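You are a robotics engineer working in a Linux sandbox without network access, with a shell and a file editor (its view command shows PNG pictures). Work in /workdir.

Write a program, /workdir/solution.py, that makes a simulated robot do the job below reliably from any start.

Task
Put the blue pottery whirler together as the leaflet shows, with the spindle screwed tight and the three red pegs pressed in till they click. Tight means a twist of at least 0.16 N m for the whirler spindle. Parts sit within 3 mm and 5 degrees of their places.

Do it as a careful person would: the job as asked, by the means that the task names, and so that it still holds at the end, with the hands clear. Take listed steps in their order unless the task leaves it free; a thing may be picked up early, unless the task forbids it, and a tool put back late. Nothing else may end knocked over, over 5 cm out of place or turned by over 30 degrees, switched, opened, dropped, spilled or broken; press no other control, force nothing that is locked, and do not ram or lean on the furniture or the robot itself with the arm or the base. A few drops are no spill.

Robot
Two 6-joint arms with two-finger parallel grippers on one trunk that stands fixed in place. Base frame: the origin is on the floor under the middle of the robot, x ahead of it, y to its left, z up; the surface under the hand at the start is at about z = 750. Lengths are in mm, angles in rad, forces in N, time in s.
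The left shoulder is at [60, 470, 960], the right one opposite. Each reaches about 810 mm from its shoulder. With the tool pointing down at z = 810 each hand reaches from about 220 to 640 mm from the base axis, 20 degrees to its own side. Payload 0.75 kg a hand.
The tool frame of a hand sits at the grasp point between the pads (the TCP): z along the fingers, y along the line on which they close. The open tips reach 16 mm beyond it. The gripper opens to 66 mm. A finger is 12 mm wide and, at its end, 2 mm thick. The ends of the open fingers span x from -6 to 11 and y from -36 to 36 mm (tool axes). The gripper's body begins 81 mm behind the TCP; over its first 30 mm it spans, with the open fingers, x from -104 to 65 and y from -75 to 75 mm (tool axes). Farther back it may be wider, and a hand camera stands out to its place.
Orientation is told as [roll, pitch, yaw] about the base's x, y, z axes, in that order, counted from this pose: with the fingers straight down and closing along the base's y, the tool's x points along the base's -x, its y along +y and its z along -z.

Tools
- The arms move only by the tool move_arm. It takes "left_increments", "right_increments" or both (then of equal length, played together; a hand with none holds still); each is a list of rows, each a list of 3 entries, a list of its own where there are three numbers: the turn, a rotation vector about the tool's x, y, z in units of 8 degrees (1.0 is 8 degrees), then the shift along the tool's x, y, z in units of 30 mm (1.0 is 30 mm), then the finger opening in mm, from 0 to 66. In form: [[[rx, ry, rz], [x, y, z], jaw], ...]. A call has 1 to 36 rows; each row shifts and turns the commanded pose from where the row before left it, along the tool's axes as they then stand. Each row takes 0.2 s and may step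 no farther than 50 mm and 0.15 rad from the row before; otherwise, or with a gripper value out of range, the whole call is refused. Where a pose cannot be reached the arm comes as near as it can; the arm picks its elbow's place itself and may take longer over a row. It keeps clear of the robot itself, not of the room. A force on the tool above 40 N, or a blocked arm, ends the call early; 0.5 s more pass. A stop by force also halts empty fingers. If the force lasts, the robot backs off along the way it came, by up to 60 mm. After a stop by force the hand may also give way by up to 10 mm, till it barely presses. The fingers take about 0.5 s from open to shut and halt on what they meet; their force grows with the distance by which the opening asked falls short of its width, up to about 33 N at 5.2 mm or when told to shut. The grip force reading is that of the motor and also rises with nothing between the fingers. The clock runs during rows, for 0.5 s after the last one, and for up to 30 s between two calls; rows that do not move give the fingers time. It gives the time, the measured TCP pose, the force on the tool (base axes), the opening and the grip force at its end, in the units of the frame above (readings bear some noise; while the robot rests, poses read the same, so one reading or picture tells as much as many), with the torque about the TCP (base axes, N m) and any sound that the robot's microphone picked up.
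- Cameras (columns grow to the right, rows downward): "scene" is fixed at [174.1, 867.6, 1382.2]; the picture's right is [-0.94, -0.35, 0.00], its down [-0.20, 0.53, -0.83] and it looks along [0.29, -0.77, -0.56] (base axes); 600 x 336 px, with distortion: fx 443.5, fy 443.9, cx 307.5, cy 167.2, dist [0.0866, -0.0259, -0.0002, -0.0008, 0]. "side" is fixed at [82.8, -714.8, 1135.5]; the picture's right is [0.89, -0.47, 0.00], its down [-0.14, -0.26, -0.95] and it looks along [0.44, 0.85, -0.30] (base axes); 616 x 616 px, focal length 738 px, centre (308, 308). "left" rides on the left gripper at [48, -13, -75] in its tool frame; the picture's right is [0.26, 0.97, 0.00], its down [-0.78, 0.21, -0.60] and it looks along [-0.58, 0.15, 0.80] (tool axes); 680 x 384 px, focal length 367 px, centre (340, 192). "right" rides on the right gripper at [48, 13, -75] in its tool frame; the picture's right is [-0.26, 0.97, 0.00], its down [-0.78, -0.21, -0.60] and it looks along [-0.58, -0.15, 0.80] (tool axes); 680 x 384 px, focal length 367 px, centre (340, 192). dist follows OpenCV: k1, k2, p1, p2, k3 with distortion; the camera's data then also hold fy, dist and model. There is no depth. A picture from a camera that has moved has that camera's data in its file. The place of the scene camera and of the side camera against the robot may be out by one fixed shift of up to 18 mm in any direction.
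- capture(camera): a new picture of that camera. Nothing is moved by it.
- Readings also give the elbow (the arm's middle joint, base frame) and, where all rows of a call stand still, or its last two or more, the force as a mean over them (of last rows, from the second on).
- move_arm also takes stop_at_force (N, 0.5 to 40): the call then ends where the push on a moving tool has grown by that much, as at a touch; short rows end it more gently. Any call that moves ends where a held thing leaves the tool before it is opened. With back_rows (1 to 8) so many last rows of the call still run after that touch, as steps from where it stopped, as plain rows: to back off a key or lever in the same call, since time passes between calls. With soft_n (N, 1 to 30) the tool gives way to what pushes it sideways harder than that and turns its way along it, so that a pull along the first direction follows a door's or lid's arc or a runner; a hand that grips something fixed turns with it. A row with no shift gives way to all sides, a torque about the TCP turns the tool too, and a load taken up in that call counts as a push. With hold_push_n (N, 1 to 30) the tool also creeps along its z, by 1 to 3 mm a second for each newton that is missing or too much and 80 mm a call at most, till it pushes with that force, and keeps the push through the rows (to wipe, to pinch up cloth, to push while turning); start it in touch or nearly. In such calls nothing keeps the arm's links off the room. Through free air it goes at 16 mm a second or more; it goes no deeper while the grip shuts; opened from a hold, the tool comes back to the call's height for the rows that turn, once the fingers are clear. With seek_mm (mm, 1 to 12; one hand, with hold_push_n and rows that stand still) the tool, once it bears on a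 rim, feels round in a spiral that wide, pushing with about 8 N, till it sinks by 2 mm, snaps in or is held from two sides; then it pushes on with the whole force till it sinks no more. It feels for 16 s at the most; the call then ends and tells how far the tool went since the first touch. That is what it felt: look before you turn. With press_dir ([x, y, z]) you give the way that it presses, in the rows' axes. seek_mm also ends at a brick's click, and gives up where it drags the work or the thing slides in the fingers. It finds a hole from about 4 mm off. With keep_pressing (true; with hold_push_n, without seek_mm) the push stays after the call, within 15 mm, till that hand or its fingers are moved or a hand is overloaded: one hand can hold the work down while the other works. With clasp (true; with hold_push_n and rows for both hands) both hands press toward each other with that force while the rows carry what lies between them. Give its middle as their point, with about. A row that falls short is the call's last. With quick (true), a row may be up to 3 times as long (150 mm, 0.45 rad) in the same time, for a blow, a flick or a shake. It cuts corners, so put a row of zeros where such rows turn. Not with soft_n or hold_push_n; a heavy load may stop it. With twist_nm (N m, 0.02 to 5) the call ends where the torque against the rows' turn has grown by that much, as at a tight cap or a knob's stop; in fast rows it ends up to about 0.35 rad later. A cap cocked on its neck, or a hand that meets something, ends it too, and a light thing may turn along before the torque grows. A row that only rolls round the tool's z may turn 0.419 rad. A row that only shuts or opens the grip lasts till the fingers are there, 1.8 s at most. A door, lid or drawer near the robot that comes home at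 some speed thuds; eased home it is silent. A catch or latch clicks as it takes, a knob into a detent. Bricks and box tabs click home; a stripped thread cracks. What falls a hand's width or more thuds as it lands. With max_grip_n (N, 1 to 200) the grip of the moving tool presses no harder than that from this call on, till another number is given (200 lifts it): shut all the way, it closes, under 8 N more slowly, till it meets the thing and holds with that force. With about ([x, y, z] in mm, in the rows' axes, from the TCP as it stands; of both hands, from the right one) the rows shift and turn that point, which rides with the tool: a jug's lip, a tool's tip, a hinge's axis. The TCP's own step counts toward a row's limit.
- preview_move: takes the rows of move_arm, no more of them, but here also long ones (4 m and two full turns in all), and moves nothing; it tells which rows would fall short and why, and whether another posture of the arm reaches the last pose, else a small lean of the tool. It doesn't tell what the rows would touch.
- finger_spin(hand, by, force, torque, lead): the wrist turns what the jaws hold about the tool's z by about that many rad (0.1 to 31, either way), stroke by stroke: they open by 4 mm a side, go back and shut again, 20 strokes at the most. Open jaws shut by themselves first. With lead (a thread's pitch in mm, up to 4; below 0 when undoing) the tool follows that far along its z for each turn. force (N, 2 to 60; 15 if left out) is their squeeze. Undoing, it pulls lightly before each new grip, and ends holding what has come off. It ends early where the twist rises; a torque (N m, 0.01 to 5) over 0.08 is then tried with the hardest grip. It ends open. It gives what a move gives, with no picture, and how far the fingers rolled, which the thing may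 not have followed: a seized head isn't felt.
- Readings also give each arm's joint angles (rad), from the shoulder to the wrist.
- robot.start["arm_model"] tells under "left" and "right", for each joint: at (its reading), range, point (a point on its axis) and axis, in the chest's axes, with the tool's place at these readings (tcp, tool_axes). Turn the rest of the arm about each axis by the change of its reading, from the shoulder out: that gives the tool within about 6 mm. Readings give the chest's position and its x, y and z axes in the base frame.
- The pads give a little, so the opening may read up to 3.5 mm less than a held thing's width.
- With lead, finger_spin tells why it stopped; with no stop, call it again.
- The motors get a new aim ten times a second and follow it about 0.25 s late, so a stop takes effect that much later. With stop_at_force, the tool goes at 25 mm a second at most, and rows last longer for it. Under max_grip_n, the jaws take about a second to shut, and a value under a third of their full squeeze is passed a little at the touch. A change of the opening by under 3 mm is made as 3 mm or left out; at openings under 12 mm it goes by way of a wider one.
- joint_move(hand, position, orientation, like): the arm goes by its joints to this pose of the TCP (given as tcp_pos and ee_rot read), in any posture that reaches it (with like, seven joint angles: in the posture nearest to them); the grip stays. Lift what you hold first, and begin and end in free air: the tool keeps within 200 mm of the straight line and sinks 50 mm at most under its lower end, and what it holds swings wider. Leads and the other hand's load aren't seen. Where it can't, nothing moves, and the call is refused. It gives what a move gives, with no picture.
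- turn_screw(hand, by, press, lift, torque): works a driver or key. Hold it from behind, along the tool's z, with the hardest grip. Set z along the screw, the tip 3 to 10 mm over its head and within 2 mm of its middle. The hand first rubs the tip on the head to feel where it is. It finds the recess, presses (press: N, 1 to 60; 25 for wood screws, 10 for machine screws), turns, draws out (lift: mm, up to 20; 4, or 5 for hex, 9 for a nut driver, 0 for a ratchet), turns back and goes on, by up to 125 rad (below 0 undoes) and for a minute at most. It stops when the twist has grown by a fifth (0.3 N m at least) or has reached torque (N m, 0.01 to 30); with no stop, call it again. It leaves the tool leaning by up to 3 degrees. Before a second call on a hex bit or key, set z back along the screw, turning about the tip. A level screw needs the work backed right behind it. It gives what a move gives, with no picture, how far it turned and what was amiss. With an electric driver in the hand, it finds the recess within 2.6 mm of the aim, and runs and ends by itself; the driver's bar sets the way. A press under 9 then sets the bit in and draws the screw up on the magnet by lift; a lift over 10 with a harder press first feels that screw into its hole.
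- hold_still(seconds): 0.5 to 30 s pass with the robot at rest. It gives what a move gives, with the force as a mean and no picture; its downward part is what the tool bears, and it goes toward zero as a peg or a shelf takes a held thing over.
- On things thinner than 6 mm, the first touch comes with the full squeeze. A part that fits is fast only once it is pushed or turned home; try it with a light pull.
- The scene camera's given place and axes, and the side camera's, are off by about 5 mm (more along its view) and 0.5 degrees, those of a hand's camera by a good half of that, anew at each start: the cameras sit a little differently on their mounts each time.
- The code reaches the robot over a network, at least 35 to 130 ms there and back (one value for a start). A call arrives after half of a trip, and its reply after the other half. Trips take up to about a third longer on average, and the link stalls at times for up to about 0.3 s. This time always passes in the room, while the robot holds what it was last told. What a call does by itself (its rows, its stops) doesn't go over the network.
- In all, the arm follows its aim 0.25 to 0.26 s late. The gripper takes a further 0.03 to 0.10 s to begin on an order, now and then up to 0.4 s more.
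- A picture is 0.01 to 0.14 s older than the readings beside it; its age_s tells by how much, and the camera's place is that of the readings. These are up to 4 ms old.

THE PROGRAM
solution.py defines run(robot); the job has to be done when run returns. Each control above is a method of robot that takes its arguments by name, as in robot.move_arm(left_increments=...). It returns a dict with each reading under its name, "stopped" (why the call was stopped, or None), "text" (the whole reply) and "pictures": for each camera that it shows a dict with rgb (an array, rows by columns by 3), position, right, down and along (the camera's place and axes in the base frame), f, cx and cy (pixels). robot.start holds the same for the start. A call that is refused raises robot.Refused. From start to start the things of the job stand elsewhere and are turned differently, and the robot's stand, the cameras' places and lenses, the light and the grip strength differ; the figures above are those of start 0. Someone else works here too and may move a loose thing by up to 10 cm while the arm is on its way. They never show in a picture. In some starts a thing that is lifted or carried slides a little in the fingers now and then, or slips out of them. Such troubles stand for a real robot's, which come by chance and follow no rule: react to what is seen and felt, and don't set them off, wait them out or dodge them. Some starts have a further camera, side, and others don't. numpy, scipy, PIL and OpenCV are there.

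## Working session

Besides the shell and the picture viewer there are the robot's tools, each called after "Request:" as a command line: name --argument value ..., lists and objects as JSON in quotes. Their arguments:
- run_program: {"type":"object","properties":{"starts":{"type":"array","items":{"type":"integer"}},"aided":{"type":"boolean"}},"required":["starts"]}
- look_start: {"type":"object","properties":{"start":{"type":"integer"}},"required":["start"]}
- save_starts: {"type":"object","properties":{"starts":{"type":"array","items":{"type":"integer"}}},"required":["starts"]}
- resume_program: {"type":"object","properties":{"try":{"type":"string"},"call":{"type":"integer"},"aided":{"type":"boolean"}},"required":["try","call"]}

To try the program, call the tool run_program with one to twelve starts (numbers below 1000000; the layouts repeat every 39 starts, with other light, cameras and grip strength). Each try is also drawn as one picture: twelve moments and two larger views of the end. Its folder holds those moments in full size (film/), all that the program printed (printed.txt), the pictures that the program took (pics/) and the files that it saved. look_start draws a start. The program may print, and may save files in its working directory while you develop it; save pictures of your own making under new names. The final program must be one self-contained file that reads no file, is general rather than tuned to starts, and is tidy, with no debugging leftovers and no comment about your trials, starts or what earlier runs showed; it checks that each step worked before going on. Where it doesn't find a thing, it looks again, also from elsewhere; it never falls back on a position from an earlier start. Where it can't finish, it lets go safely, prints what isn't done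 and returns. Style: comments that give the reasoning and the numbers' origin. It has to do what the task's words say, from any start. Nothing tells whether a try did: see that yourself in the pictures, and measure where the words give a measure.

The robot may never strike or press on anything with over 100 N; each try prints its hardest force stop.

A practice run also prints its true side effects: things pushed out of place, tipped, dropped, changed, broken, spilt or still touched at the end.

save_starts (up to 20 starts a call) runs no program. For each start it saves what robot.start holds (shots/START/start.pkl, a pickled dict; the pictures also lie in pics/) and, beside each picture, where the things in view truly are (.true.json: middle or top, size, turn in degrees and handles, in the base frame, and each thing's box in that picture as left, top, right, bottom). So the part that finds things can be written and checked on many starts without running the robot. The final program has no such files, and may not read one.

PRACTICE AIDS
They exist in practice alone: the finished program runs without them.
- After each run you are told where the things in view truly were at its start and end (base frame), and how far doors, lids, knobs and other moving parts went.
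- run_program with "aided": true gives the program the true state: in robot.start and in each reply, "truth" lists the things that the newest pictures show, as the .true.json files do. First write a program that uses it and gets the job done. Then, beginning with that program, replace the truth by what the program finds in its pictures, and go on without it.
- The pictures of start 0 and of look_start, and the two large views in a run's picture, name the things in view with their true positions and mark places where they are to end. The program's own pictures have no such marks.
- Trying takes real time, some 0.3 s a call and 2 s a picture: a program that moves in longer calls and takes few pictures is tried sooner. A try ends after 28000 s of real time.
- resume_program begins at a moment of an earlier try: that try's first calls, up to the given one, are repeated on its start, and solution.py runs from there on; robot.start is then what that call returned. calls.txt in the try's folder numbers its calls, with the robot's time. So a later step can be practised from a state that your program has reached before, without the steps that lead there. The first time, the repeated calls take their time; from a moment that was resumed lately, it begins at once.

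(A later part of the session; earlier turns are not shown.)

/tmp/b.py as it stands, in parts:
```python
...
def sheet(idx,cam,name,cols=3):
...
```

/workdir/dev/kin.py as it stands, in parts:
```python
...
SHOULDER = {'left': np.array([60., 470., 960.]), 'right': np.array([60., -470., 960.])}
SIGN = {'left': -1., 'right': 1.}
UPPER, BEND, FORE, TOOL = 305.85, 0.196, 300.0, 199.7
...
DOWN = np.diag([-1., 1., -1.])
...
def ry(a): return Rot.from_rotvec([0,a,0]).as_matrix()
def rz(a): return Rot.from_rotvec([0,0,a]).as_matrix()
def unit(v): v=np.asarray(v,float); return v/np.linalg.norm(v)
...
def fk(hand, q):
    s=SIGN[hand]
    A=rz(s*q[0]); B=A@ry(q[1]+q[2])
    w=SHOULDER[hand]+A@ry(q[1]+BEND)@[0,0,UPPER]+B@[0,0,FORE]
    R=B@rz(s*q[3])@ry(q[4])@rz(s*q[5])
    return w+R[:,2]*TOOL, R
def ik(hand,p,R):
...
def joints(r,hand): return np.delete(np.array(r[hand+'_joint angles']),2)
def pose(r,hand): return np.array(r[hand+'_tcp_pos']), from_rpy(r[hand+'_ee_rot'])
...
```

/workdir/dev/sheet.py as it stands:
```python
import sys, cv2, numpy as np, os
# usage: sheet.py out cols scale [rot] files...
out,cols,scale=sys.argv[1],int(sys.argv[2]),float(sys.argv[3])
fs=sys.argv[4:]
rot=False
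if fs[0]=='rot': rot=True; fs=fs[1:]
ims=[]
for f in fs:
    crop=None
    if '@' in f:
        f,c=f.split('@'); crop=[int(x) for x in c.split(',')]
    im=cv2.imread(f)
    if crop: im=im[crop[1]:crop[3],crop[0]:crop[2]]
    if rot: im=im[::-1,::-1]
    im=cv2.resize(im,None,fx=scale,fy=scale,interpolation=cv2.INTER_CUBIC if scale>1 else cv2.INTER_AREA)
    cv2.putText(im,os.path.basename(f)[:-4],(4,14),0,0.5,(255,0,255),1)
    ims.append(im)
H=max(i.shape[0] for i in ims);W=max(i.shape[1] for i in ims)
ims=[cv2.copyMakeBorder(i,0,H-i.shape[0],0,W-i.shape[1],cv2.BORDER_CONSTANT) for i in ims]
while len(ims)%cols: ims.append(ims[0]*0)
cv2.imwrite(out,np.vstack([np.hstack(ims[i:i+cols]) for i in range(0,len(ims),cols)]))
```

View /tmp/s1.png

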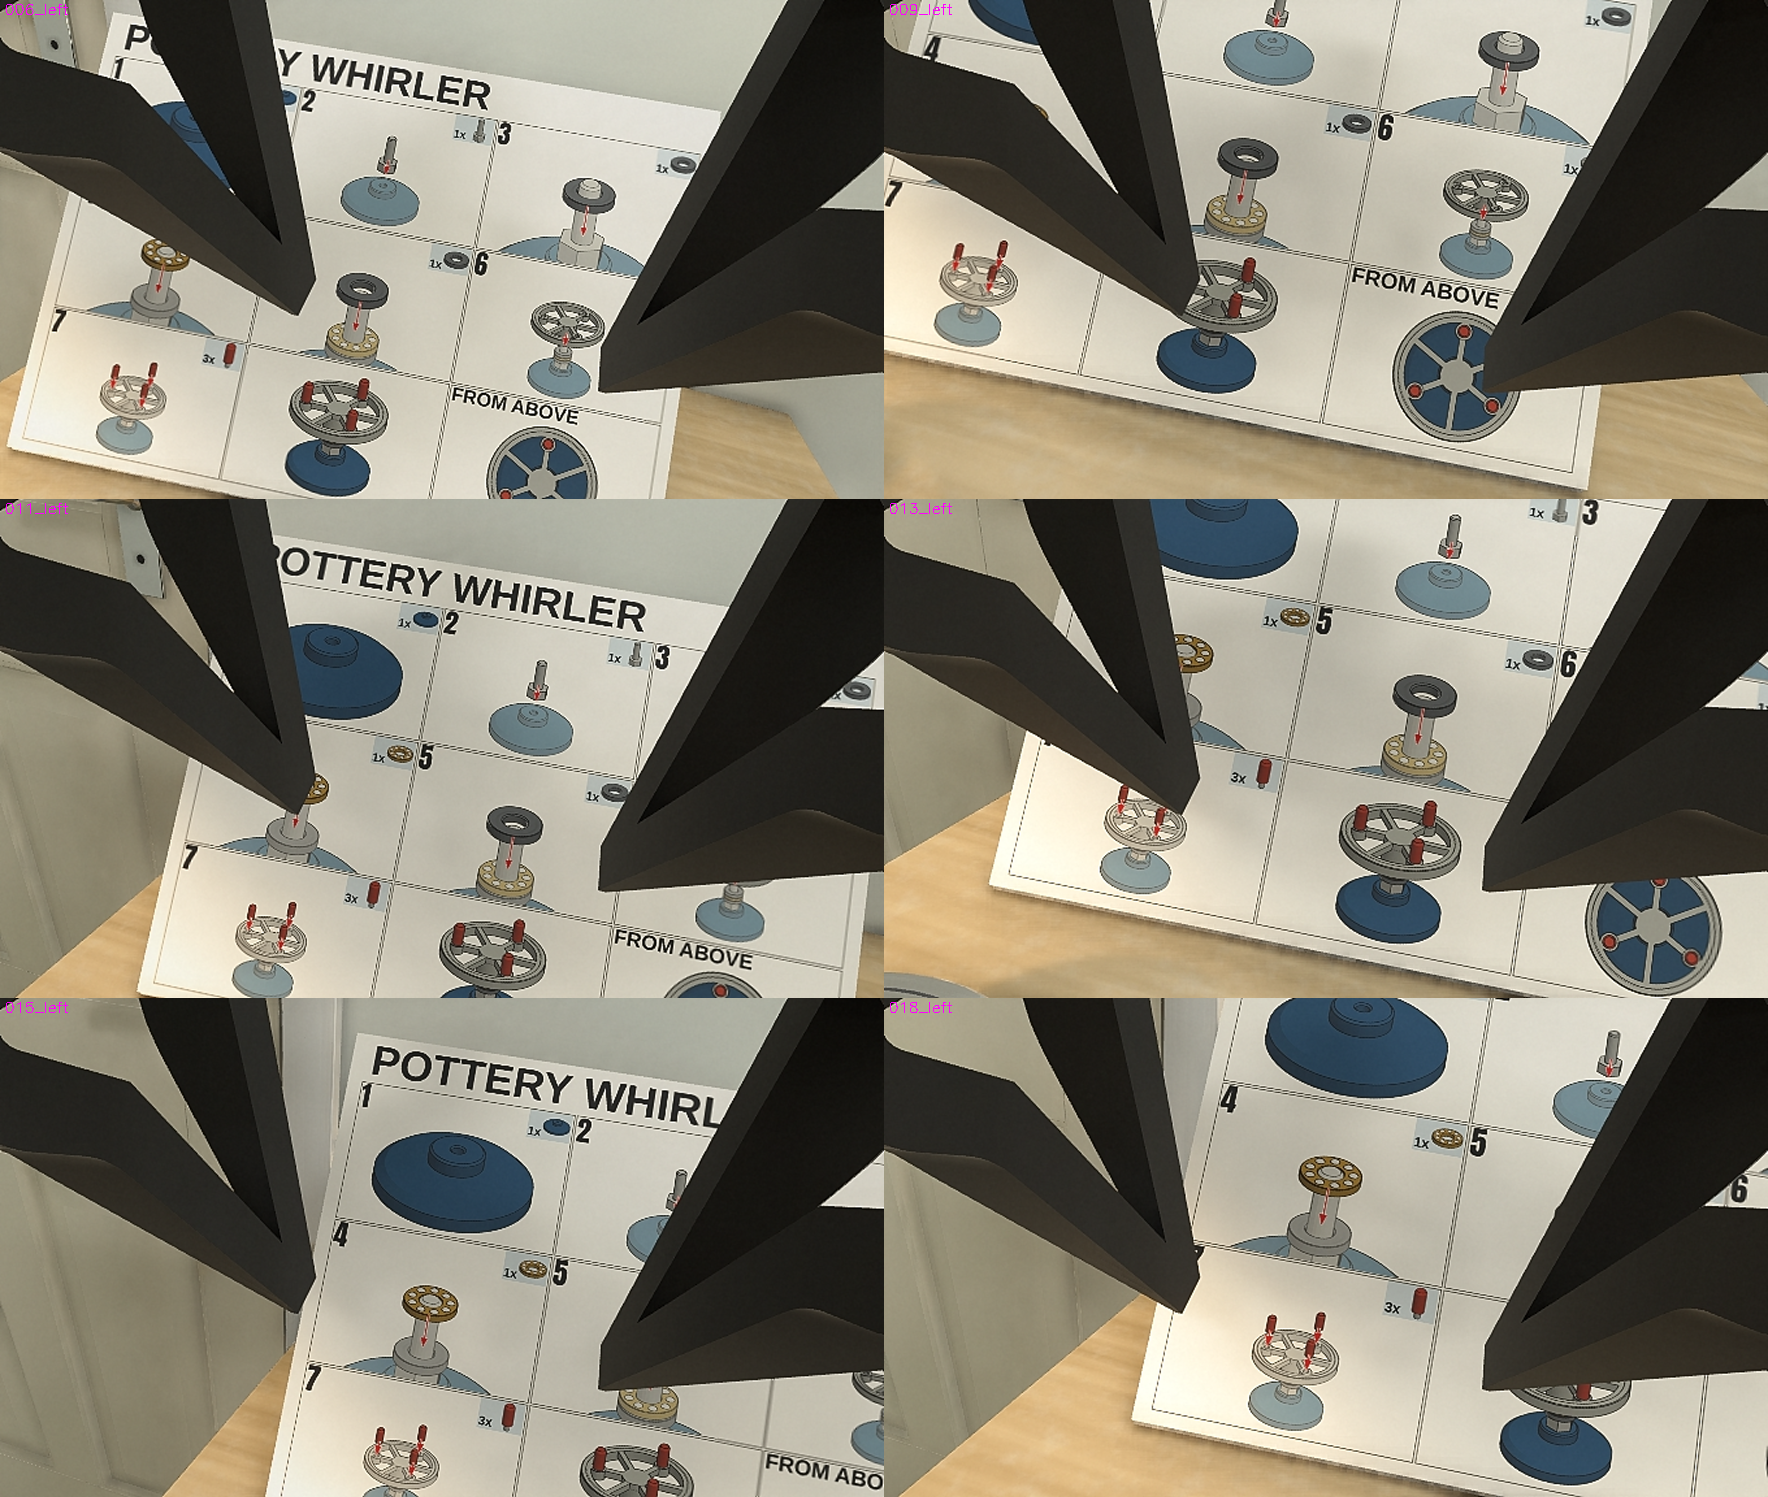

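View /tmp/s2.png

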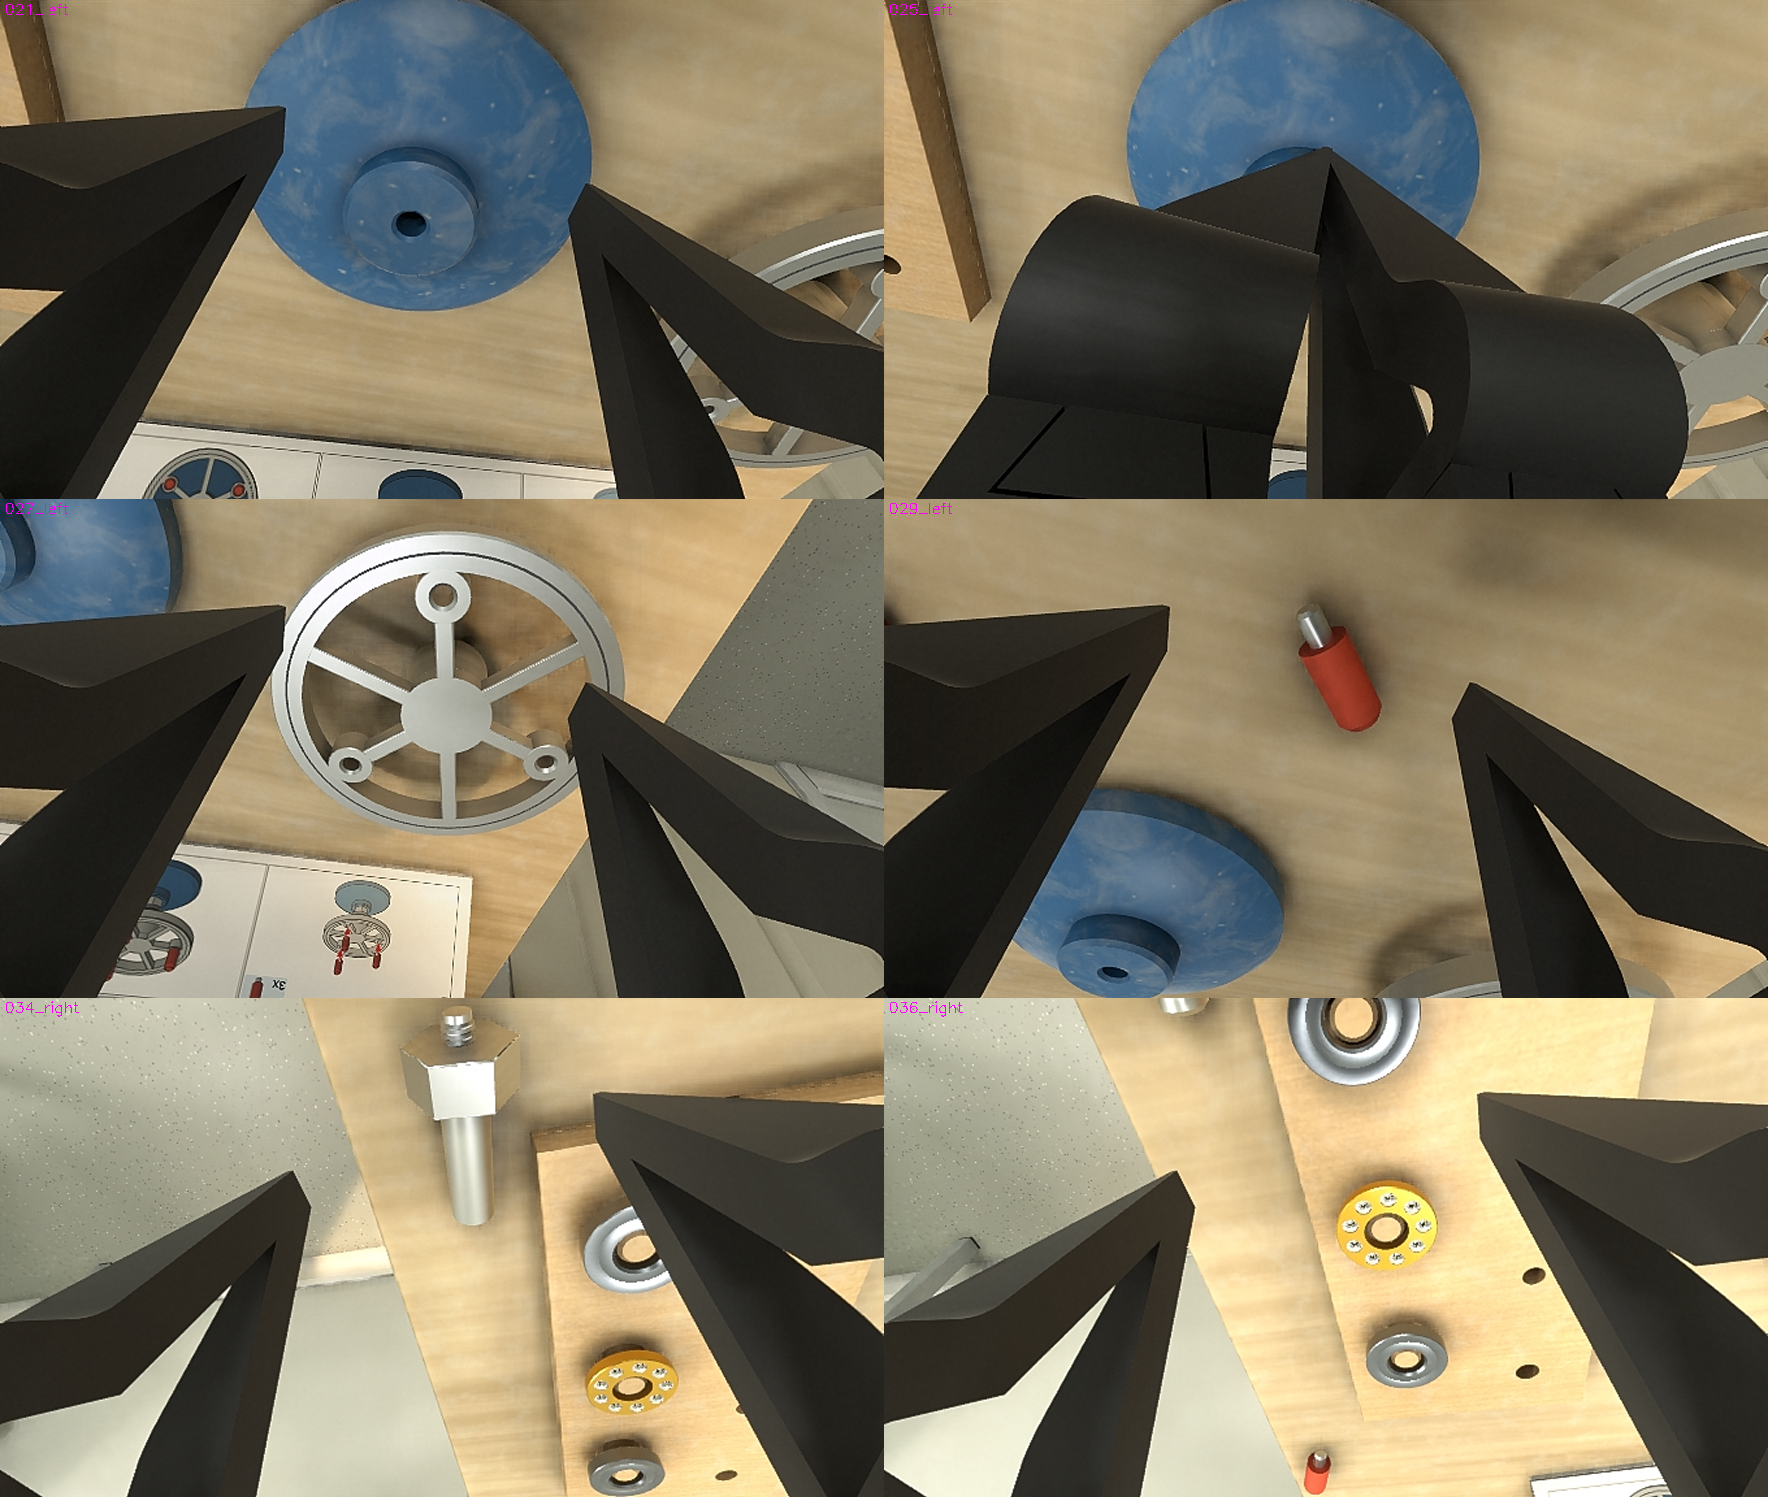

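```bash
cd /workdir
cat >> dev/kin.py <<'E'
CAM_AT={'left':np.array([48.,-13,-75]),'right':np.array([48.,13,-75])}
def rows_joint(hand,q0,q1,jaw,step=40.,turn=0.12):
    n=1
    while True:
        P=[fk(hand,q0+(q1-q0)*i/n) for i in range(n+1)]
        rows=[];ok=True
        for (a,A),(b,B) in zip(P,P[1:]):
            rv=Rot.from_matrix(A.T@B).as_rotvec()
            if np.linalg.norm(rv)>turn or np.linalg.norm(b-a)>step: ok=False;break
            rows.append([list(np.degrees(rv)/8),list(A.T@(b-a)/30),jaw])
        if ok: return rows
        n+=1
E
cat > dev/e2.py <<'E'
import pickle
def run(robot):
    rng=np.random.default_rng(1)
    r=robot.start
    log=[]
    foot=[t for t in r['truth'] if 'foot' in t['name']][0]['centre']
    body=np.array([[x,y,z] for x in(-104,65) for y in(-75,75) for z in(-81,-130)]+[[0,36,16],[0,-36,16]],float)
    def safe(h,q):
        p,R=fk(h,q); B=p+body@R.T
        return B[:,2].min()>825 and np.all(B[:,0]<600+0.5*(B[:,2]-750)) and B[:,0].min()>215
    cmd={h:ik(h,*pose(r,h))[0] for h in SIGN}
    def go(h,q):
        rows=rows_joint(h,cmd[h],q,66)
        while rows:
            r=robot.move_arm(**{h+'_increments':rows[:36]}); rows=rows[36:]
            if r['stopped']: print('STOP',r['stopped'])
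        cmd[h]=q
        return r
    park={'left':ik('left',np.array([300,450,1050.]),DOWN)[0],'right':ik('right',np.array([300,-450,1050.]),DOWN)[0]}
    go('right',park['right'])
    for h in ('left','right'):
        n=0
        while n<45:
            tilt=rng.uniform(0,0.9); az=rng.uniform(-np.pi,np.pi)
            R=Rot.from_rotvec(tilt*np.array([np.cos(az),np.sin(az),0])).as_matrix()@rz(rng.uniform(-np.pi,np.pi))@DOWN
            tgt=np.array(foot)+rng.normal(0,1,3)*[15,15,0]
            look=R@unit([-0.45,0.13*(1 if h=='left' else -1),0.88])
            if look[2]>-0.55: continue
            p=tgt-look*rng.uniform(190,340)-R@CAM_AT[h]
            qs=[q for q in ik(h,p,R) if q[4]>0.3 and q[2]>0.45 and abs(q[3])<1.3]
            if not qs: continue
            q=qs[0]
            if not all(safe(h,cmd[h]+(q-cmd[h])*t) for t in np.linspace(0.1,1,12)): continue
            q0=cmd[h]
            r=go(h,q)
            c=robot.capture(camera=h)
            log.append(dict(hand=h,q0=q0,cmd=q,r=r,c=c))
            n+=1
            if n%9==0:
                for k in range(10):
                    q0=cmd[h]
                    r=go(h,q0+rng.normal(0,0.008,6))
                    log.append(dict(hand=h,q0=q0,cmd=cmd[h],r=r,c=None))
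        p,R=fk(h,cmd[h])
        go(h,park[h]) if all(safe(h,cmd[h]+(park[h]-cmd[h])*t) for t in np.linspace(0.1,0.7,12)) else print('no park')
    pickle.dump(log,open('log.pkl','wb'))
E
cat dev/kin.py dev/e2.py > solution.py
```

```text
(no output)
```

Request:
run_program --starts '[0,5]' --aided true

```text
start 0: the program ran to its end; ended at 443 s after 290 calls; force stops 0; side effects: none; picture: runs/004_start0/film.png
truly, at the start (base frame, mm): bearing washer middle [360.0, -115.0, 779.0], turned 90.0 degrees; ball ring middle [435.0, -115.0, 780.0], turned 90.0 degrees; bearing washer middle [510.0, -115.0, 779.0], turned 90.0 degrees; spoked whirler head middle [488.0, 314.0, 770.0], turned -133.0 degrees; whirler spindle middle [315.0, -166.0, 763.0], turned 85.0 degrees; centring peg middle [334.0, 22.0, 758.0], turned -149.0 degrees; centring peg middle [316.0, 171.0, 758.0], turned -140.0 degrees; centring peg middle [641.0, -187.0, 758.0], turned 162.0 degrees; whirler parts board middle [450.0, -85.0, 765.0], turned -90.0 degrees; cast whirler foot middle [460.0, 115.0, 771.0], turned -90.0 degrees
truly, at the end (base frame, mm): bearing washer middle [360.0, -115.0, 779.0], turned 90.0 degrees; ball ring middle [435.0, -115.0, 780.0], turned 90.0 degrees; bearing washer middle [510.0, -115.0, 779.0], turned 90.0 degrees; spoked whirler head middle [488.0, 314.0, 770.0], turned -133.0 degrees; whirler spindle middle [315.0, -166.0, 763.0], turned 85.0 degrees; centring peg middle [334.0, 22.0, 758.0], turned -149.0 degrees; centring peg middle [316.0, 171.0, 758.0], turned -140.0 degrees; centring peg middle [641.0, -187.0, 758.0], turned 162.0 degrees

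start 5: the program ran to its end; ended at 503 s after 289 calls; force stops 0; side effects: none; picture: runs/004_start5/film.png
truly, at the start (base frame, mm): bearing washer middle [359.0, -167.0, 779.0], turned 89.0 degrees; ball ring middle [434.0, -169.0, 780.0], turned 89.0 degrees; bearing washer middle [509.0, -170.0, 779.0], turned 89.0 degrees; spoked whirler head middle [454.0, 300.0, 770.0], turned -126.0 degrees; whirler spindle middle [548.0, 40.0, 763.0], turned 154.0 degrees; centring peg middle [517.0, 144.0, 758.0], turned 75.0 degrees; centring peg middle [494.0, 43.0, 758.0], turned -55.0 degrees; centring peg middle [332.0, -210.0, 758.0], turned -69.0 degrees; whirler parts board middle [449.0, -139.0, 765.0], turned -91.0 degrees; cast whirler foot middle [410.0, 65.0, 771.0], turned -90.0 degrees; leaflet middle [717.0, -16.0, 883.0], turned -87.0 degrees
truly, at the end (base frame, mm): bearing washer middle [359.0, -167.0, 779.0], turned 89.0 degrees; ball ring middle [434.0, -169.0, 780.0], turned 89.0 degrees; bearing washer middle [509.0, -170.0, 779.0], turned 89.0 degrees; spoked whirler head middle [454.0, 300.0, 770.0], turned -126.0 degrees; whirler spindle middle [548.0, 40.0, 763.0], turned 154.0 degrees; centring peg middle [517.0, 144.0, 758.0], turned 75.0 degrees; centring peg middle [494.0, 43.0, 758.0], turned -55.0 degrees; centring peg middle [332.0, -210.0, 758.0], turned -69.0 degrees; whirler parts board middle [449.0, -139.0, 765.0], turned -91.0 degrees
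```

```bash
ls /workdir/runs /workdir/runs/*
```

```text
/workdir/runs:
003_start0
004_start0
004_start5

/workdir/runs/003_start0:
calls.txt
film
film.png
pics
printed.txt
solution.py

/workdir/runs/004_start0:
calls.txt
film
film.png
log.pkl
pics
printed.txt
solution.py

/workdir/runs/004_start5:
calls.txt
film
film.png
log.pkl
pics
printed.txt
solution.py
```

```bash
cd /workdir/dev; python3 -c "import matplotlib; print(matplotlib.__version__)"; cat > an1.py <<'E'
from kin import *
import pickle
np.set_printoptions(precision=1,suppress=True,linewidth=200)
for run in ('004_start0','004_start5'):
    log=pickle.load(open(f'../runs/{run}/log.pkl','rb'))
    print(run,len(log))
    prev=None
    for e in log[:24]+log[95:107]:
        h=e['hand'];q=joints(e['r'],h)
        print(h[0],'dcmd',(e['cmd']-e['q0'])*1000 if e['c'] is None else np.sign(e['cmd']-e['q0']),'err',(q-e['cmd'])*1000, 'moved', None if prev is None or e['c'] else (q-prev)*1000)
        prev=q
    for h in SIGN:
        E=np.array([(joints(e['r'],h)-e['cmd'])*1000 for e in log if e['hand']==h and e['c']])
        S=np.array([np.sign(e['cmd']-e['q0']) for e in log if e['hand']==h and e['c']])
        for j in range(6):
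            print(h,j,[(round(E[S[:,j]==s,j].mean(),1),round(E[S[:,j]==s,j].std(),1)) for s in (1,-1)])
E
python3 an1.py | sed 's/np.float64//g'
```

```text
004_start0 190
l dcmd [-1.  1.  1.  1. -1. -1.] err [ 4.2 -4.5 -5.8  9.1  1.5  8.7] moved None
l dcmd [ 1.  1. -1. -1.  1.  1.] err [ -2.1 -16.5  15.8   9.8   0.4  -4.4] moved None
l dcmd [-1. -1.  1.  1. -1.  1.] err [ -0.7  13.8  -2.3   0.3   3.4 -10.8] moved None
l dcmd [ 1.  1.  1. -1. -1. -1.] err [-5.5  3.9 -4.3 -0.5 -1.2  7.4] moved None
l dcmd [-1.  1. -1.  1.  1.  1.] err [  3.4  33.6 -73.7   3.1  41.5  -5. ] moved None
l dcmd [-1. -1.  1.  1. -1. -1.] err [ 4.  15.2 -2.3  1.7  1.4  6.6] moved None
l dcmd [-1.  1. -1. -1.  1. -1.] err [ 8.6 -6.3  9.   8.4 -3.   6.9] moved None
l dcmd [ 1.  1. -1. -1. -1.  1.] err [-5.2 -4.9  2.7  2.4  6.1 -6.9] moved None
l dcmd [-1. -1.  1.  1. -1. -1.] err [ 6.  14.6 -9.4 -2.   6.9 10.9] moved None
l dcmd [ 6.9 -1.   5.4  9.8  3.1 -7. ] err [-0.9 14.6 -6.8 -2.8  3.8  8.9] moved [ 0. -1.  8.  9.  0. -9.]
l dcmd [-12.1  14.   -0.9  -5.5   1.2  -1.5] err [ 0.2  0.6 -5.9  7.7  2.6 -3.5] moved [-11.   0.   0.   5.   0. -14.]
l dcmd [ 6.8  0.3  0.1 -5.7  3.8 -8.3] err [-6.6  0.3 -6.   6.5  0.9 -4.3] moved [ 0.  0.  0. -7.  2. -9.]
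l dcmd [  5.3  12.2 -12.2 -19.7   4.9  20.4] err [ -9.9  -6.9   3.2   8.2   2.9 -13.7] moved [  2.   5.  -3. -18.   7.  11.]
l dcmd [ -8.  -10.    4.7  -6.7  -4.   -2.8] err [-1.9  5.1 -1.5  6.9  7.  -8.9] moved [ 0.  2.  0. -8.  0.  2.]
l dcmd [ 4.3 -3.2  2.2 -1.4 -6.8 -2.6] err [-6.2  8.3 -3.8  1.3  6.8 -3.3] moved [ 0.  0.  0. -7. -7.  3.]
l dcmd [-7.6  0.1 -9.  -8.7 11.7 -0.4] err [ 1.4  8.3  5.2  3.1  0.1 -2.9] moved [ 0.  0.  0. -7.  5.  0.]
l dcmd [-0.4  4.1 -3.4 -1.8  3.4  2.3] err [ 1.9  4.2  6.6  4.9 -1.3 -5.1] moved [ 0.  0. -2.  0.  2.  0.]
l dcmd [-9.3  6.7 -4.7 -8.4 -7.2 -3.1] err [ 4.1 -2.5  4.3 13.3  3.9 -2. ] moved [-7.  0. -7.  0. -2.  0.]
l dcmd [ 13.   -9.4   1.3 -17.1  -0.    7.2] err [-6.9  6.9 -4.   5.4  7.9 -7.2] moved [  2.   0.  -7. -25.   4.   2.]
l dcmd [-1. -1.  1.  1.  1. -1.] err [ 2.3 15.5 -8.2  8.3  4.5  3.1] moved None
l dcmd [ 1.  1. -1. -1.  1.  1.] err [ -6.   -5.4   3.1   7.9   1.4 -10. ] moved None
l dcmd [ 1.  1.  1. -1. -1.  1.] err [ -6.9   0.3 -15.9   1.1   7.6  -9.4] moved None
l dcmd [-1. -1.  1.  1. -1. -1.] err [ 0.5 14.6 -7.   9.1 -1.3  2.6] moved None
l dcmd [-1.  1. -1.  1.  1.  1.] err [ 3.8 -5.4  7.4  6.5 -6.4 -9.4] moved None
r dcmd [ 1.  1. -1.  1. -1. -1.] err [ -1.2  17.1 -41.5  -8.7  33.2   7.8] moved None
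r dcmd [-1. -1. -1. -1. -1. -1.] err [  5.1  19.3 -14.8   0.9  16.1   4.3] moved None
r dcmd [ 1. -1.  1.  1. -1.  1.] err [ -6.1  27.5  -8.9 -10.    3.7  -4.7] moved None
r dcmd [ 1.  1.  1. -1. -1. -1.] err [ -5.3   2.6 -15.8  -0.2  20.3  -3.8] moved None
r dcmd [-1. -1.  1.  1.  1.  1.] err [ 4.2 18.5 -3.1 -6.7 -6.4 -6.3] moved None
r dcmd [ 1.  1. -1. -1. -1. -1.] err [-0.9 -2.9  1.1  3.2  9.7  1.3] moved None
r dcmd [-1.  1. -1.  1. -1. -1.] err [  5.2   5.3 -14.   -1.6  21.5  -4.3] moved None
r dcmd [-1. -1.  1.  1. -1.  1.] err [  4.7  27.7 -13.2 -13.9   7.4  -3.8] moved None
r dcmd [ 1. -1. -1. -1.  1. -1.] err [-0.7 20.4 13.6 -8.1 -3.5  9.2] moved None
r dcmd [  3.4  -0.8  -3.2 -10.    7.7   2.3] err [-4.1 19.2  6.8 -3.1  4.8  4.9] moved [  0.  -2. -10.  -5.  16.  -2.]
r dcmd [-2.7 -4.9  1.1 -0.6 13.3  6.4] err [-1.4 19.1  5.7 -5.6 -0.6 -1.5] moved [ 0. -5.  0. -3.  8.  0.]
r dcmd [-4.6 -8.7 -1.7 -7.1  0.8  3.4] err [  3.2  20.8   7.4 -14.4   0.7   0.1] moved [  0.  -7.   0. -16.   2.   5.]
left 0 [((-6.5), (2.3)), ((3.5), (2.5))]
left 1 [((-1.0), (9.4)), ((20.0), (4.7))]
left 2 [((-9.7), (6.8)), ((1.2), (18.9))]
left 3 [((4.7), (3.8)), ((7.7), (4.6))]
left 4 [((-0.4), (10.3)), ((2.4), (3.5))]
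left 5 [((-11.6), (4.5)), ((6.1), (4.5))]
right 0 [((-1.7), (2.8)), ((6.9), (2.7))]
right 1 [((4.7), (8.6)), ((24.8), (5.4))]
right 2 [((-11.0), (6.1)), ((-8.8), (15.4))]
right 3 [((-13.1), (5.8)), ((-4.8), (6.4))]
right 4 [((3.4), (7.6)), ((13.2), (7.5))]
right 5 [((-4.9), (6.0)), ((9.8), (8.2))]
004_start5 190
l dcmd [-1.  1. -1.  1.  1.  1.] err [ -0.6  11.  -29.4   2.4  21.1   4.7] moved None
l dcmd [ 1. -1.  1. -1. -1. -1.] err [ -5.3  28.7 -18.5   4.1   6.8   1.9] moved None
l dcmd [-1.  1. -1.  1.  1. -1.] err [ 7.6  0.7 -2.9  3.9  5.8  9.1] moved None
l dcmd [ 1.  1. -1. -1.  1.  1.] err [ -5.2   1.9  -9.8   6.    9.7 -12.3] moved None
l dcmd [-1.  1. -1.  1.  1. -1.] err [  3.4  12.6 -23.    5.8  17.4   3.8] moved None
l dcmd [-1. -1.  1.  1. -1.  1.] err [  5.9  25.1 -15.    6.8   4.7 -12.6] moved None
l dcmd [-1.  1. -1.  1.  1.  1.] err [10.  -1.   0.8  1.2  3.  -6. ] moved None
l dcmd [ 1. -1. -1. -1.  1.  1.] err [ 1.7 21.8  8.1  8.2 -1.4  0.8] moved None
l dcmd [-1. -1.  1.  1. -1. -1.] err [  7.6  21.9 -10.    0.6  -0.7  10.7] moved None
l dcmd [11.1 -0.6 -5.1 -7.3 -3.1 -1.8] err [-3.5 20.5 -4.9  7.9 -2.6  0.5] moved [  0.  -2.   0.   0.  -5. -12.]
l dcmd [-8.4 -7.4 -1.5 -4.2  7.5  9.1] err [ 4.8 25.9 -3.4  7.1 -0.1 -5.6] moved [ 0. -2.  0. -5. 10.  3.]
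l dcmd [  0.1   3.8 -10.7   5.1  -0.2   3.9] err [ 4.7 22.1  7.3  5.   2.1 -7.5] moved [0. 0. 0. 3. 2. 2.]
l dcmd [ 12.8 -18.2   2.1  -8.8   4.7 -10.5] err [-3.1 25.3 -0.8  6.8  1.4  3. ] moved [  5. -15.  -6.  -7.   4.   0.]
l dcmd [-4.   1.6  4.9  0.6 -6.3 -4.4] err [ 0.8 21.7 -5.7  6.2  3.7  4.4] moved [ 0. -2.  0.  0. -4. -3.]
l dcmd [  7.1  -0.  -13.5   6.7   3.3   7. ] err [-4.2 21.8  4.8  3.4  2.4 -2.6] moved [ 2.  0. -3.  4.  2.  0.]
l dcmd [-2.7  6.6 -8.5  4.6 -3.9  5.4] err [-1.5 15.1  9.3 -0.1 -2.7 -1.9] moved [ 0.  0. -4.  1. -9.  6.]
l dcmd [ 8.  -5.9 -0.4  0.3  9.5  5.7] err [-6.6 21.   8.7  5.5 -5.2 -5.6] moved [ 3.  0. -1.  6.  7.  2.]
l dcmd [ -9.8   3.7   6.   17.  -13.4  -4.3] err [ 3.2 17.4  2.7  0.6 -1.8 -1.3] moved [  0.   0.   0.  12. -10.   0.]
l dcmd [ 10.7 -10.8  -9.6   4.1   8.1  -5.3] err [-3.5 21.2 10.3 -0.6 -2.9  4. ] moved [ 4. -7. -2.  3.  7.  0.]
l dcmd [-1. -1.  1.  1. -1.  1.] err [  9.1  14.   -8.2   7.   -0.5 -16.4] moved None
l dcmd [-1.  1. -1. -1.  1. -1.] err [ 8.3  2.2 -0.9  8.8  6.2  7. ] moved None
l dcmd [ 1. -1.  1. -1. -1.  1.] err [ -3.3  23.7 -18.3   7.9   4.3 -16.4] moved None
l dcmd [-1. -1. -1.  1.  1.  1.] err [ 4.7 17.5 12.8  3.7 -8.1 -8.4] moved None
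l dcmd [-1. -1.  1.  1. -1. -1.] err [ 4.5 18.2 -6.7  2.   1.  -1.2] moved None
r dcmd [ 1.  1. -1.  1. -1. -1.] err [ -2.1  -6.8   5.3 -24.6   1.5  22.6] moved None
r dcmd [ 1.  1. -1. -1.  1.  1.] err [ -2.5  -3.8  12.  -10.2  -0.3  -3.6] moved None
r dcmd [-1. -1. -1.  1.  1. -1.] err [  5.1  26.3  -1.7 -10.8   5.7  11. ] moved None
r dcmd [ 1. -1.  1.  1. -1.  1.] err [-3.5 16.4 -2.5 -9.6 -3.4 -6.1] moved None
r dcmd [ 1.  1. -1. -1.  1. -1.] err [-4.3 -7.  20.5 -3.1 -4.2  5.3] moved None
r dcmd [-1. -1.  1.  1.  1. -1.] err [ -2.6  19.1  -3.5 -12.3  -3.6   6.2] moved None
r dcmd [ 1. -1.  1. -1. -1.  1.] err [-0.9 16.7 -6.  -8.3  4.5 -4.4] moved None
r dcmd [ 1.  1.  1. -1. -1. -1.] err [-3.4 -4.6 -7.3 -6.8  7.5  9.4] moved None
r dcmd [-1. -1.  1.  1. -1.  1.] err [  8.4  14.8  -3.4 -10.6  -3.   -4.6] moved None
r dcmd [  4.9 -12.4   6.6  -8.2  10.9   9.1] err [ 3.4 16.2 -4.  -0.4 -9.9 -9.8] moved [  0. -11.   6.   2.   4.   4.]
r dcmd [ 20.9  -2.6 -11.7   8.9   7.5  -2.5] err [ -1.5  16.8   7.7 -11.3  -3.4   2.8] moved [16. -2.  0. -2. 14. 10.]
r dcmd [11.4  6.  -9.8 -2.3 -3.1 -0.4] err [ -0.9  10.7   1.5 -19.    0.7  16.2] moved [ 12.   0. -16. -10.   1.  13.]
left 0 [((-4.0), (2.1)), ((5.7), (3.1))]
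left 1 [((6.5), (8.5)), ((23.6), (6.4))]
left 2 [((-17.6), (8.9)), ((-12.3), (16.6))]
left 3 [((3.1), (3.6)), ((7.5), (2.5))]
left 4 [((8.8), (7.3)), ((6.9), (7.1))]
left 5 [((-6.6), (8.2)), ((6.2), (3.3))]
right 0 [((-1.4), (2.3)), ((7.0), (2.8))]
right 1 [((2.3), (9.6)), ((24.1), (6.8))]
right 2 [((-12.2), (7.2)), ((-3.0), (17.1))]
right 3 [((-17.5), (7.4)), ((-10.4), (4.5))]
right 4 [((5.9), (9.2)), ((7.1), (6.3))]
right 5 [((-1.1), (6.8)), ((12.7), (6.0))]Traceback (most recent call last):
  File "<string>", line 1, in <module>
    import matplotlib; print(matplotlib.__version__)
    ^^^^^^^^^^^^^^^^^
ModuleNotFoundError: No module named 'matplotlib'
```

```bash
cd /workdir/dev; cat > sfm.py <<'E'
from kin import *
import pickle, sys, time
from scipy.optimize import least_squares
from scipy.sparse import lil_matrix, coo_matrix, csr_matrix
import scipy.sparse as sp, scipy.sparse.linalg as spl
run=sys.argv[1]
log=[e for e in pickle.load(open(f'../runs/{run}/log.pkl','rb')) if e['c']]
def camof(p):
    R=np.array([p['right'],p['down'],p['along']]).T
    u,_,vt=np.linalg.svd(R); return np.array(p['position']),u@vt
K=np.array([[367.4,0,340-.5],[0,367.4,192-.5],[0,0,1]])
pics=[e['c']['pictures'][e['hand']] for e in log]
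fm={}
for h in SIGN:
    g=np.array([p['rgb'].max(2) for p,e in zip(pics,log) if e['hand']==h])
    m=(np.percentile(g,85,axis=0)<90).astype(np.uint8)
    fm[h]=cv2.dilate(m,np.ones((11,11)))==0
sift=cv2.SIFT_create(contrastThreshold=0.012,edgeThreshold=8)
S=0.7
F=[]
for p,e in zip(pics,log):
    c,R=camof(p)
    A=np.array([[S,0,180],[0,S,-320],[0,0,765.]])-np.outer(c,[0,0,1])
    H=K@R.T@A
    size=(int(620/S),int(800/S))
    g=cv2.cvtColor(p['rgb'],cv2.COLOR_RGB2GRAY)
    w=cv2.warpPerspective(g,H,size,flags=cv2.INTER_CUBIC|cv2.WARP_INVERSE_MAP)
    m=cv2.warpPerspective(fm[e['hand']].astype(np.uint8),H,size,flags=cv2.INTER_NEAREST|cv2.WARP_INVERSE_MAP)
    yy,xx=np.mgrid[:size[1],:size[0]]
    dep=H[2,0]*xx+H[2,1]*yy+H[2,2]
    m[(dep<50)|(dep>450)]=0
    m=cv2.erode(m,np.ones((9,9)))
    kp,de=sift.detectAndCompute(w,m)
    ok=[i for i,k in enumerate(kp) if k.size<12]
    xy=np.array([kp[i].pt for i in ok]);de=de[ok]
    uv=np.c_[xy,np.ones(len(xy))]@H.T; uv=uv[:,:2]/uv[:,2:]
    F.append((xy*S,uv,de))
print('feat',np.mean([len(f[0]) for f in F]))
off=np.cumsum([0]+[len(f[0]) for f in F])
edges=[]
for i in range(len(F)):
    for j in range(i):
        a,b=F[i],F[j]
        D=(a[2]**2).sum(1)[:,None]+(b[2]**2).sum(1)[None]-2*a[2]@b[2].T
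        far=(np.abs(a[0][:,None]-b[0][None]).max(2)>70)
        D[far]=1e9
        o=np.argpartition(D,1,axis=1)[:,:2]; d=np.take_along_axis(D,o,1)
        good=(d[:,0]<0.5*d[:,1])&(d[:,0]<250**2)&(D.argmin(0)[o[:,0]]==np.arange(len(D)))
        ia=np.nonzero(good)[0];ib=o[good,0]
        if len(ia)<15: continue
        E,m=cv2.findEssentialMat(a[1][ia],b[1][ib],K,cv2.RANSAC,0.999,0.8)
        m=m.ravel()>0
        if m.sum()<12: continue
        edges+=list(zip(off[i]+ia[m],off[j]+ib[m]))
edges=np.array(edges)
from scipy.sparse.csgraph import connected_components
n,lab=connected_components(coo_matrix((np.ones(len(edges)),edges.T),shape=(off[-1],)*2),directed=False)
img=np.repeat(np.arange(len(F)),np.diff(off)); UV=np.vstack([f[1] for f in F])
cnt=np.bincount(lab)
keep=cnt[lab]>=3
img,UV,lab=img[keep],UV[keep],np.unique(lab[keep],return_inverse=True)[1]
print('tracks',lab.max()+1,'obs',len(lab),'min per img',np.bincount(img,minlength=len(F)).min())
C=np.array([camof(p)[0] for p in pics]);Rs=np.array([camof(p)[1] for p in pics])
C0=C.copy();R0=Rs.copy()
d=np.einsum('nij,nj->ni',Rs[img],np.c_[UV,np.ones(len(UV))]@np.linalg.inv(K).T)
g=C[img]+d*((765-C[img,2])/d[:,2])[:,None]
X=np.array([np.bincount(lab,g[:,k])/np.bincount(lab) for k in range(3)]).T
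X0=X.copy()
nc=len(C);npt=len(X)
def skew(v):
    z=np.zeros(len(v));return np.stack([np.stack([z,-v[:,2],v[:,1]],1),np.stack([v[:,2],z,-v[:,0]],1),np.stack([-v[:,1],v[:,0],z],1)],1)
for it in range(45):
    v=X[lab]-C[img]; pc=np.einsum('nji,nj->ni',Rs[img],v)
    r=pc[:,:2]/pc[:,2:]*367.4+K[:2,2]-UV
    Jp=np.zeros((len(r),2,3));Jp[:,0,0]=Jp[:,1,1]=1/pc[:,2];Jp[:,:,2]=-pc[:,:2]/pc[:,2:]**2;Jp*=367.4
    JX=np.einsum('nab,ncb->nac',Jp,Rs[img]);JR=JX@skew(v)
    s=max(0.5,20*0.8**it);e=np.linalg.norm(r,axis=1);w=1/np.sqrt(1+(e/s)**2)/s*0.5
    Jall=np.concatenate([-JX,JR,JX],2)*w[:,None,None]
    cols=np.concatenate([img[:,None]*6+np.arange(6),nc*6+lab[:,None]*3+np.arange(3)],1)
    J=coo_matrix((Jall.ravel(),(np.repeat(np.arange(2*len(r)),9),np.repeat(cols[:,None],2,1).ravel())),shape=(2*len(r),nc*6+npt*3)).tocsr()
    pw=np.r_[np.tile([1/60.]*3+[1/0.3]*3,nc),np.full(npt*3,1/3000.)]**2
    pr=np.r_[np.c_[C-C0,Rot.from_matrix(Rs@R0.transpose(0,2,1)).as_rotvec()].ravel(),(X-X0).ravel()]
    A=(J.T@J+sp.diags(pw)).tocsr(); A=A+sp.diags(A.diagonal()*1e-6)
    b=-(J.T@(r*w[:,None]).ravel()+pw*pr)
    Acc=A[:nc*6,:nc*6].toarray();Acp=A[:nc*6,nc*6:];App=A[nc*6:,nc*6:].tobsr((3,3))
    inv=sp.bsr_matrix((np.linalg.inv(App.data),App.indices,App.indptr),shape=App.shape)
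    Y=Acp@inv
    dc=np.linalg.solve(Acc-(Y@Acp.T).toarray(),b[:nc*6]-Y@b[nc*6:])
    dp=inv@(b[nc*6:]-Acp.T@dc)
    dc=dc.reshape(-1,6);C+=dc[:,:3];Rs=Rot.from_rotvec(dc[:,3:]).as_matrix()@Rs;X+=np.clip(dp.reshape(-1,3),-30,30)
    if it%10==0 or it==44: print(it,np.median(e),(e<1).mean())
pickle.dump(dict(C=C,R=Rs,X=X,img=img,lab=lab,e=e,C0=C0,R0=R0),open(f'sfm_{run}.pkl','wb'))
print('inliers per img',np.bincount(img[e<1],minlength=nc))
E
time python3 sfm.py 004_start0; time python3 sfm.py 004_start5
```

```text
Still running in the background as job /tmp/bash_jobs.1000/8b6bdff81b65 (pid 1384).
```

```bash
cat /tmp/bash_jobs.1000/8b6bdff81b65/stdout /tmp/bash_jobs.1000/8b6bdff81b65/stderr; ps aux | grep sfm; free -m
```

```text
agent     1514  0.0  0.0   4320  2628 ?        S    11:18   0:00 grep sfm
               total        used        free      shared  buff/cache   available
Mem:            3984         628        3246          13         329        3356
Swap:              0           0           0
```

```bash
kill -- -$(cat /tmp/bash_jobs.1000/8b6bdff81b65/pid); cd /workdir/dev; python3 - <<'E'
s=open('sfm.py').read()
s=s.replace("ok=[i for i,k in enumerate(kp) if k.size<12]","ok=sorted([i for i,k in enumerate(kp) if k.size<12],key=lambda i:-kp[i].response)[:900]")
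s=s.replace("    for j in range(i):\n","    for j in range(i):\n        if (i-j)%3!=1: continue\n")
s=s.replace("far=(np.abs(a[0][:,None]-b[0][None]).max(2)>70)","far=(np.abs(a[0][:,:1]-b[0][:,0])>70)|(np.abs(a[0][:,1:]-b[0][:,1])>70)")
s=s.replace("cv2.RANSAC,0.999,0.8)","cv2.RANSAC,0.99,0.8,150)")
s=s.replace("edges=np.array(edges)","edges=np.array(edges);print(edges.shape,flush=True)")
open('sfm.py','w').write(s)
E
export OMP_NUM_THREADS=1 OPENBLAS_NUM_THREADS=1; (time timeout 400 python3 -u sfm.py 004_start0) & (time timeout 400 python3 -u sfm.py 004_start5); wait
```

```text
feat 584.5222222222222
feat 859.2888888888889
(31359, 2)
tracks 1414 obs 15077 min per img 31
0 9.828027786493587 0.005704052530344233
10 0.2924733233933557 0.8644955893082178
20 0.2464895168294936 0.8771638920209591
30 0.24415321783109747 0.8764343039066127
40 0.2442660109577826 0.8764343039066127
44 0.24424669864689041 0.8764343039066127
inliers per img [112 135 123 148  98 108 103 191 137 117  69  88 160 171 139  99 204 108
 145  79  78 157 170 133 102 123 114 182 134  98 123 168 197 147  74 154
 151 135 153 161 239 217 126 190  96  81 182 170 158 187  88 195 174 162
 124  21 101 149 107 211 186 101 215 102 138 125 182 117 132 224 161 158
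 208 169 155 170 167 220 121 180 110  93 246 200 133 261 235 182 138 119]
(33443, 2)
tracks 1820 obs 16570 min per img 56
0 7.661309982474749 0.02136391068195534
10 0.21272501969358518 0.9179843089921544
20 0.18268462678987013 0.9263729631864815
30 0.18205364097855553 0.9266143633071816
40 0.1820885522078415 0.9265540132770066
44 0.18208456148682506 0.9265540132770066
inliers per img [ 53 132  62 193  92 217  60 124 157  88 193 213 181 165 164 138 104 189
 164  53  94 107 196  85  81 118  98 145  85  95  99 213 131 124 133 114
  60 230  53  92  95 131 233 198 230 291 167 262 148 195 175 176 138 209
 261 118 223 294 195 133 220 166 267 277 271 127 153 112 209 172 175 166
 209 169 224 259 269 190 100 216 288 137 318 174 299 261 249 213 223 273]
real	1m22.748s
user	1m10.765s
sys	0m10.786s

real	1m44.574s
user	1m32.428s
sys	0m11.003s
```

```bash
cd /workdir/dev; cat > an2.py <<'E'
from kin import *
import pickle,sys
from scipy.optimize import least_squares
np.set_printoptions(precision=2,suppress=True,linewidth=200)
def axes(hand,q):
    s=SIGN[hand];S=SHOULDER[hand]
    A=rz(s*q[0]); B=A@ry(q[1]+q[2]); el=S+A@ry(q[1]+BEND)@[0,0,UPPER]; w=el+B@[0,0,FORE]
    Cc=B@rz(s*q[3]); D=Cc@ry(q[4])
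    return np.array([S,S,el,w,w,w]),np.array([[0,0,s],A[:,1],A[:,1],s*B[:,2],Cc[:,1],s*D[:,2]]),el,w
def gtorque(hand,q):
    P,A,el,w=axes(hand,q);p,R=fk(hand,q);S=SHOULDER[hand]
    ms=[(1,0.8,(S+el)/2),(2,0.7,(el+w)/2),(5,0.75,p+R@[-8,0,-115])]
    t=np.zeros(6)
    for last,m,c in ms:
        for j in range(last+1): t[j]+=A[j]@np.cross(c-P[j],[0,0,-9.81*m])/1000
    return t
def load(run):
    log=[e for e in pickle.load(open(f'../runs/{run}/log.pkl','rb')) if e['c']]
    s=pickle.load(open(f'sfm_{run}.pkl','rb'))
    D=[]
    for i,e in enumerate(log):
        h=e['hand'];p,R=pose(e['c'],h);q0=joints(e['c'],h)
        q=min(ik(h,p,R) or [q0],key=lambda x:np.abs(x-q0).sum())
        D.append(dict(h=h,q=q,p=p,R=R,mp=R.T@(s['C0'][i]-p),mR=R.T@s['R0'][i],C=s['C'][i],Rc=s['R'][i],tau=gtorque(h,q),dir=np.sign(e['cmd']-e['q0']),dq=e['cmd']-e['q0']))
    return D,s
if __name__=='__main__':
  for run in ('004_start0','004_start5'):
    D,s=load(run)
    for model in ('mount','off','off+g','off+g+b','off+g+b+s'):
        def res(x):
            G=Rot.from_rotvec(x[:3]/57.3).as_matrix();out=[]
            for d in D:
                k=x[7:43] if d['h']=='left' else x[43:]
                dq=np.zeros(6)
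                if 'off' in model: dq=dq+k[6:12]
                if '+g' in model: dq=dq+k[12:18]*d['tau']
                if '+b' in model: dq=dq+k[18:24]*d['dir']
                if '+s' in model: dq=dq+k[24:30]*np.tanh(d['tau']/0.05)+k[30:36]*d['q']
                p,R=fk(d['h'],d['q']+dq/57.3)
                c=p+R@(d['mp']+k[:3]);Rc=R@Rot.from_rotvec(k[3:6]/57.3).as_matrix()@d['mR']
                o=np.array([450,100,770])
                out.append(np.r_[G@(d['C']-o)*(1+x[6]/100)+o+x[3:6]-c,Rot.from_matrix(G@d['Rc']@Rc.T).as_rotvec()*57.3*3])
            return np.r_[np.ravel(out),x*0.1]
        o=least_squares(res,np.zeros(79),loss='soft_l1',max_nfev=8)
        r=o.fun[:-79].reshape(-1,6)/[1,1,1,3,3,3]
        print(run,model,'rms',r.std(0),'gauge',o.x[:7])
        if model in('off+g','off+g+b+s'): print(o.x[7:].reshape(2,6,6).transpose(1,0,2).reshape(6,12))
E
OMP_NUM_THREADS=1 timeout 550 python3 an2.py
```

```text
Traceback (most recent call last):
  File "/workdir/dev/an2.py", line 28, in <module>
    D,s=load(run)
        ~~~~^^^^^
  File "/workdir/dev/an2.py", line 22, in load
    h=e['hand'];p,R=pose(e['c'],h);q0=joints(e['c'],h)
                    ~~~~^^^^^^^^^^
  File "/workdir/dev/kin.py", line 42, in pose
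    def pose(r,hand): return np.array(r[hand+'_tcp_pos']), from_rpy(r[hand+'_ee_rot'])
                                      ~^^^^^^^^^^^^^^^^^
KeyError: 'left_tcp_pos'
```

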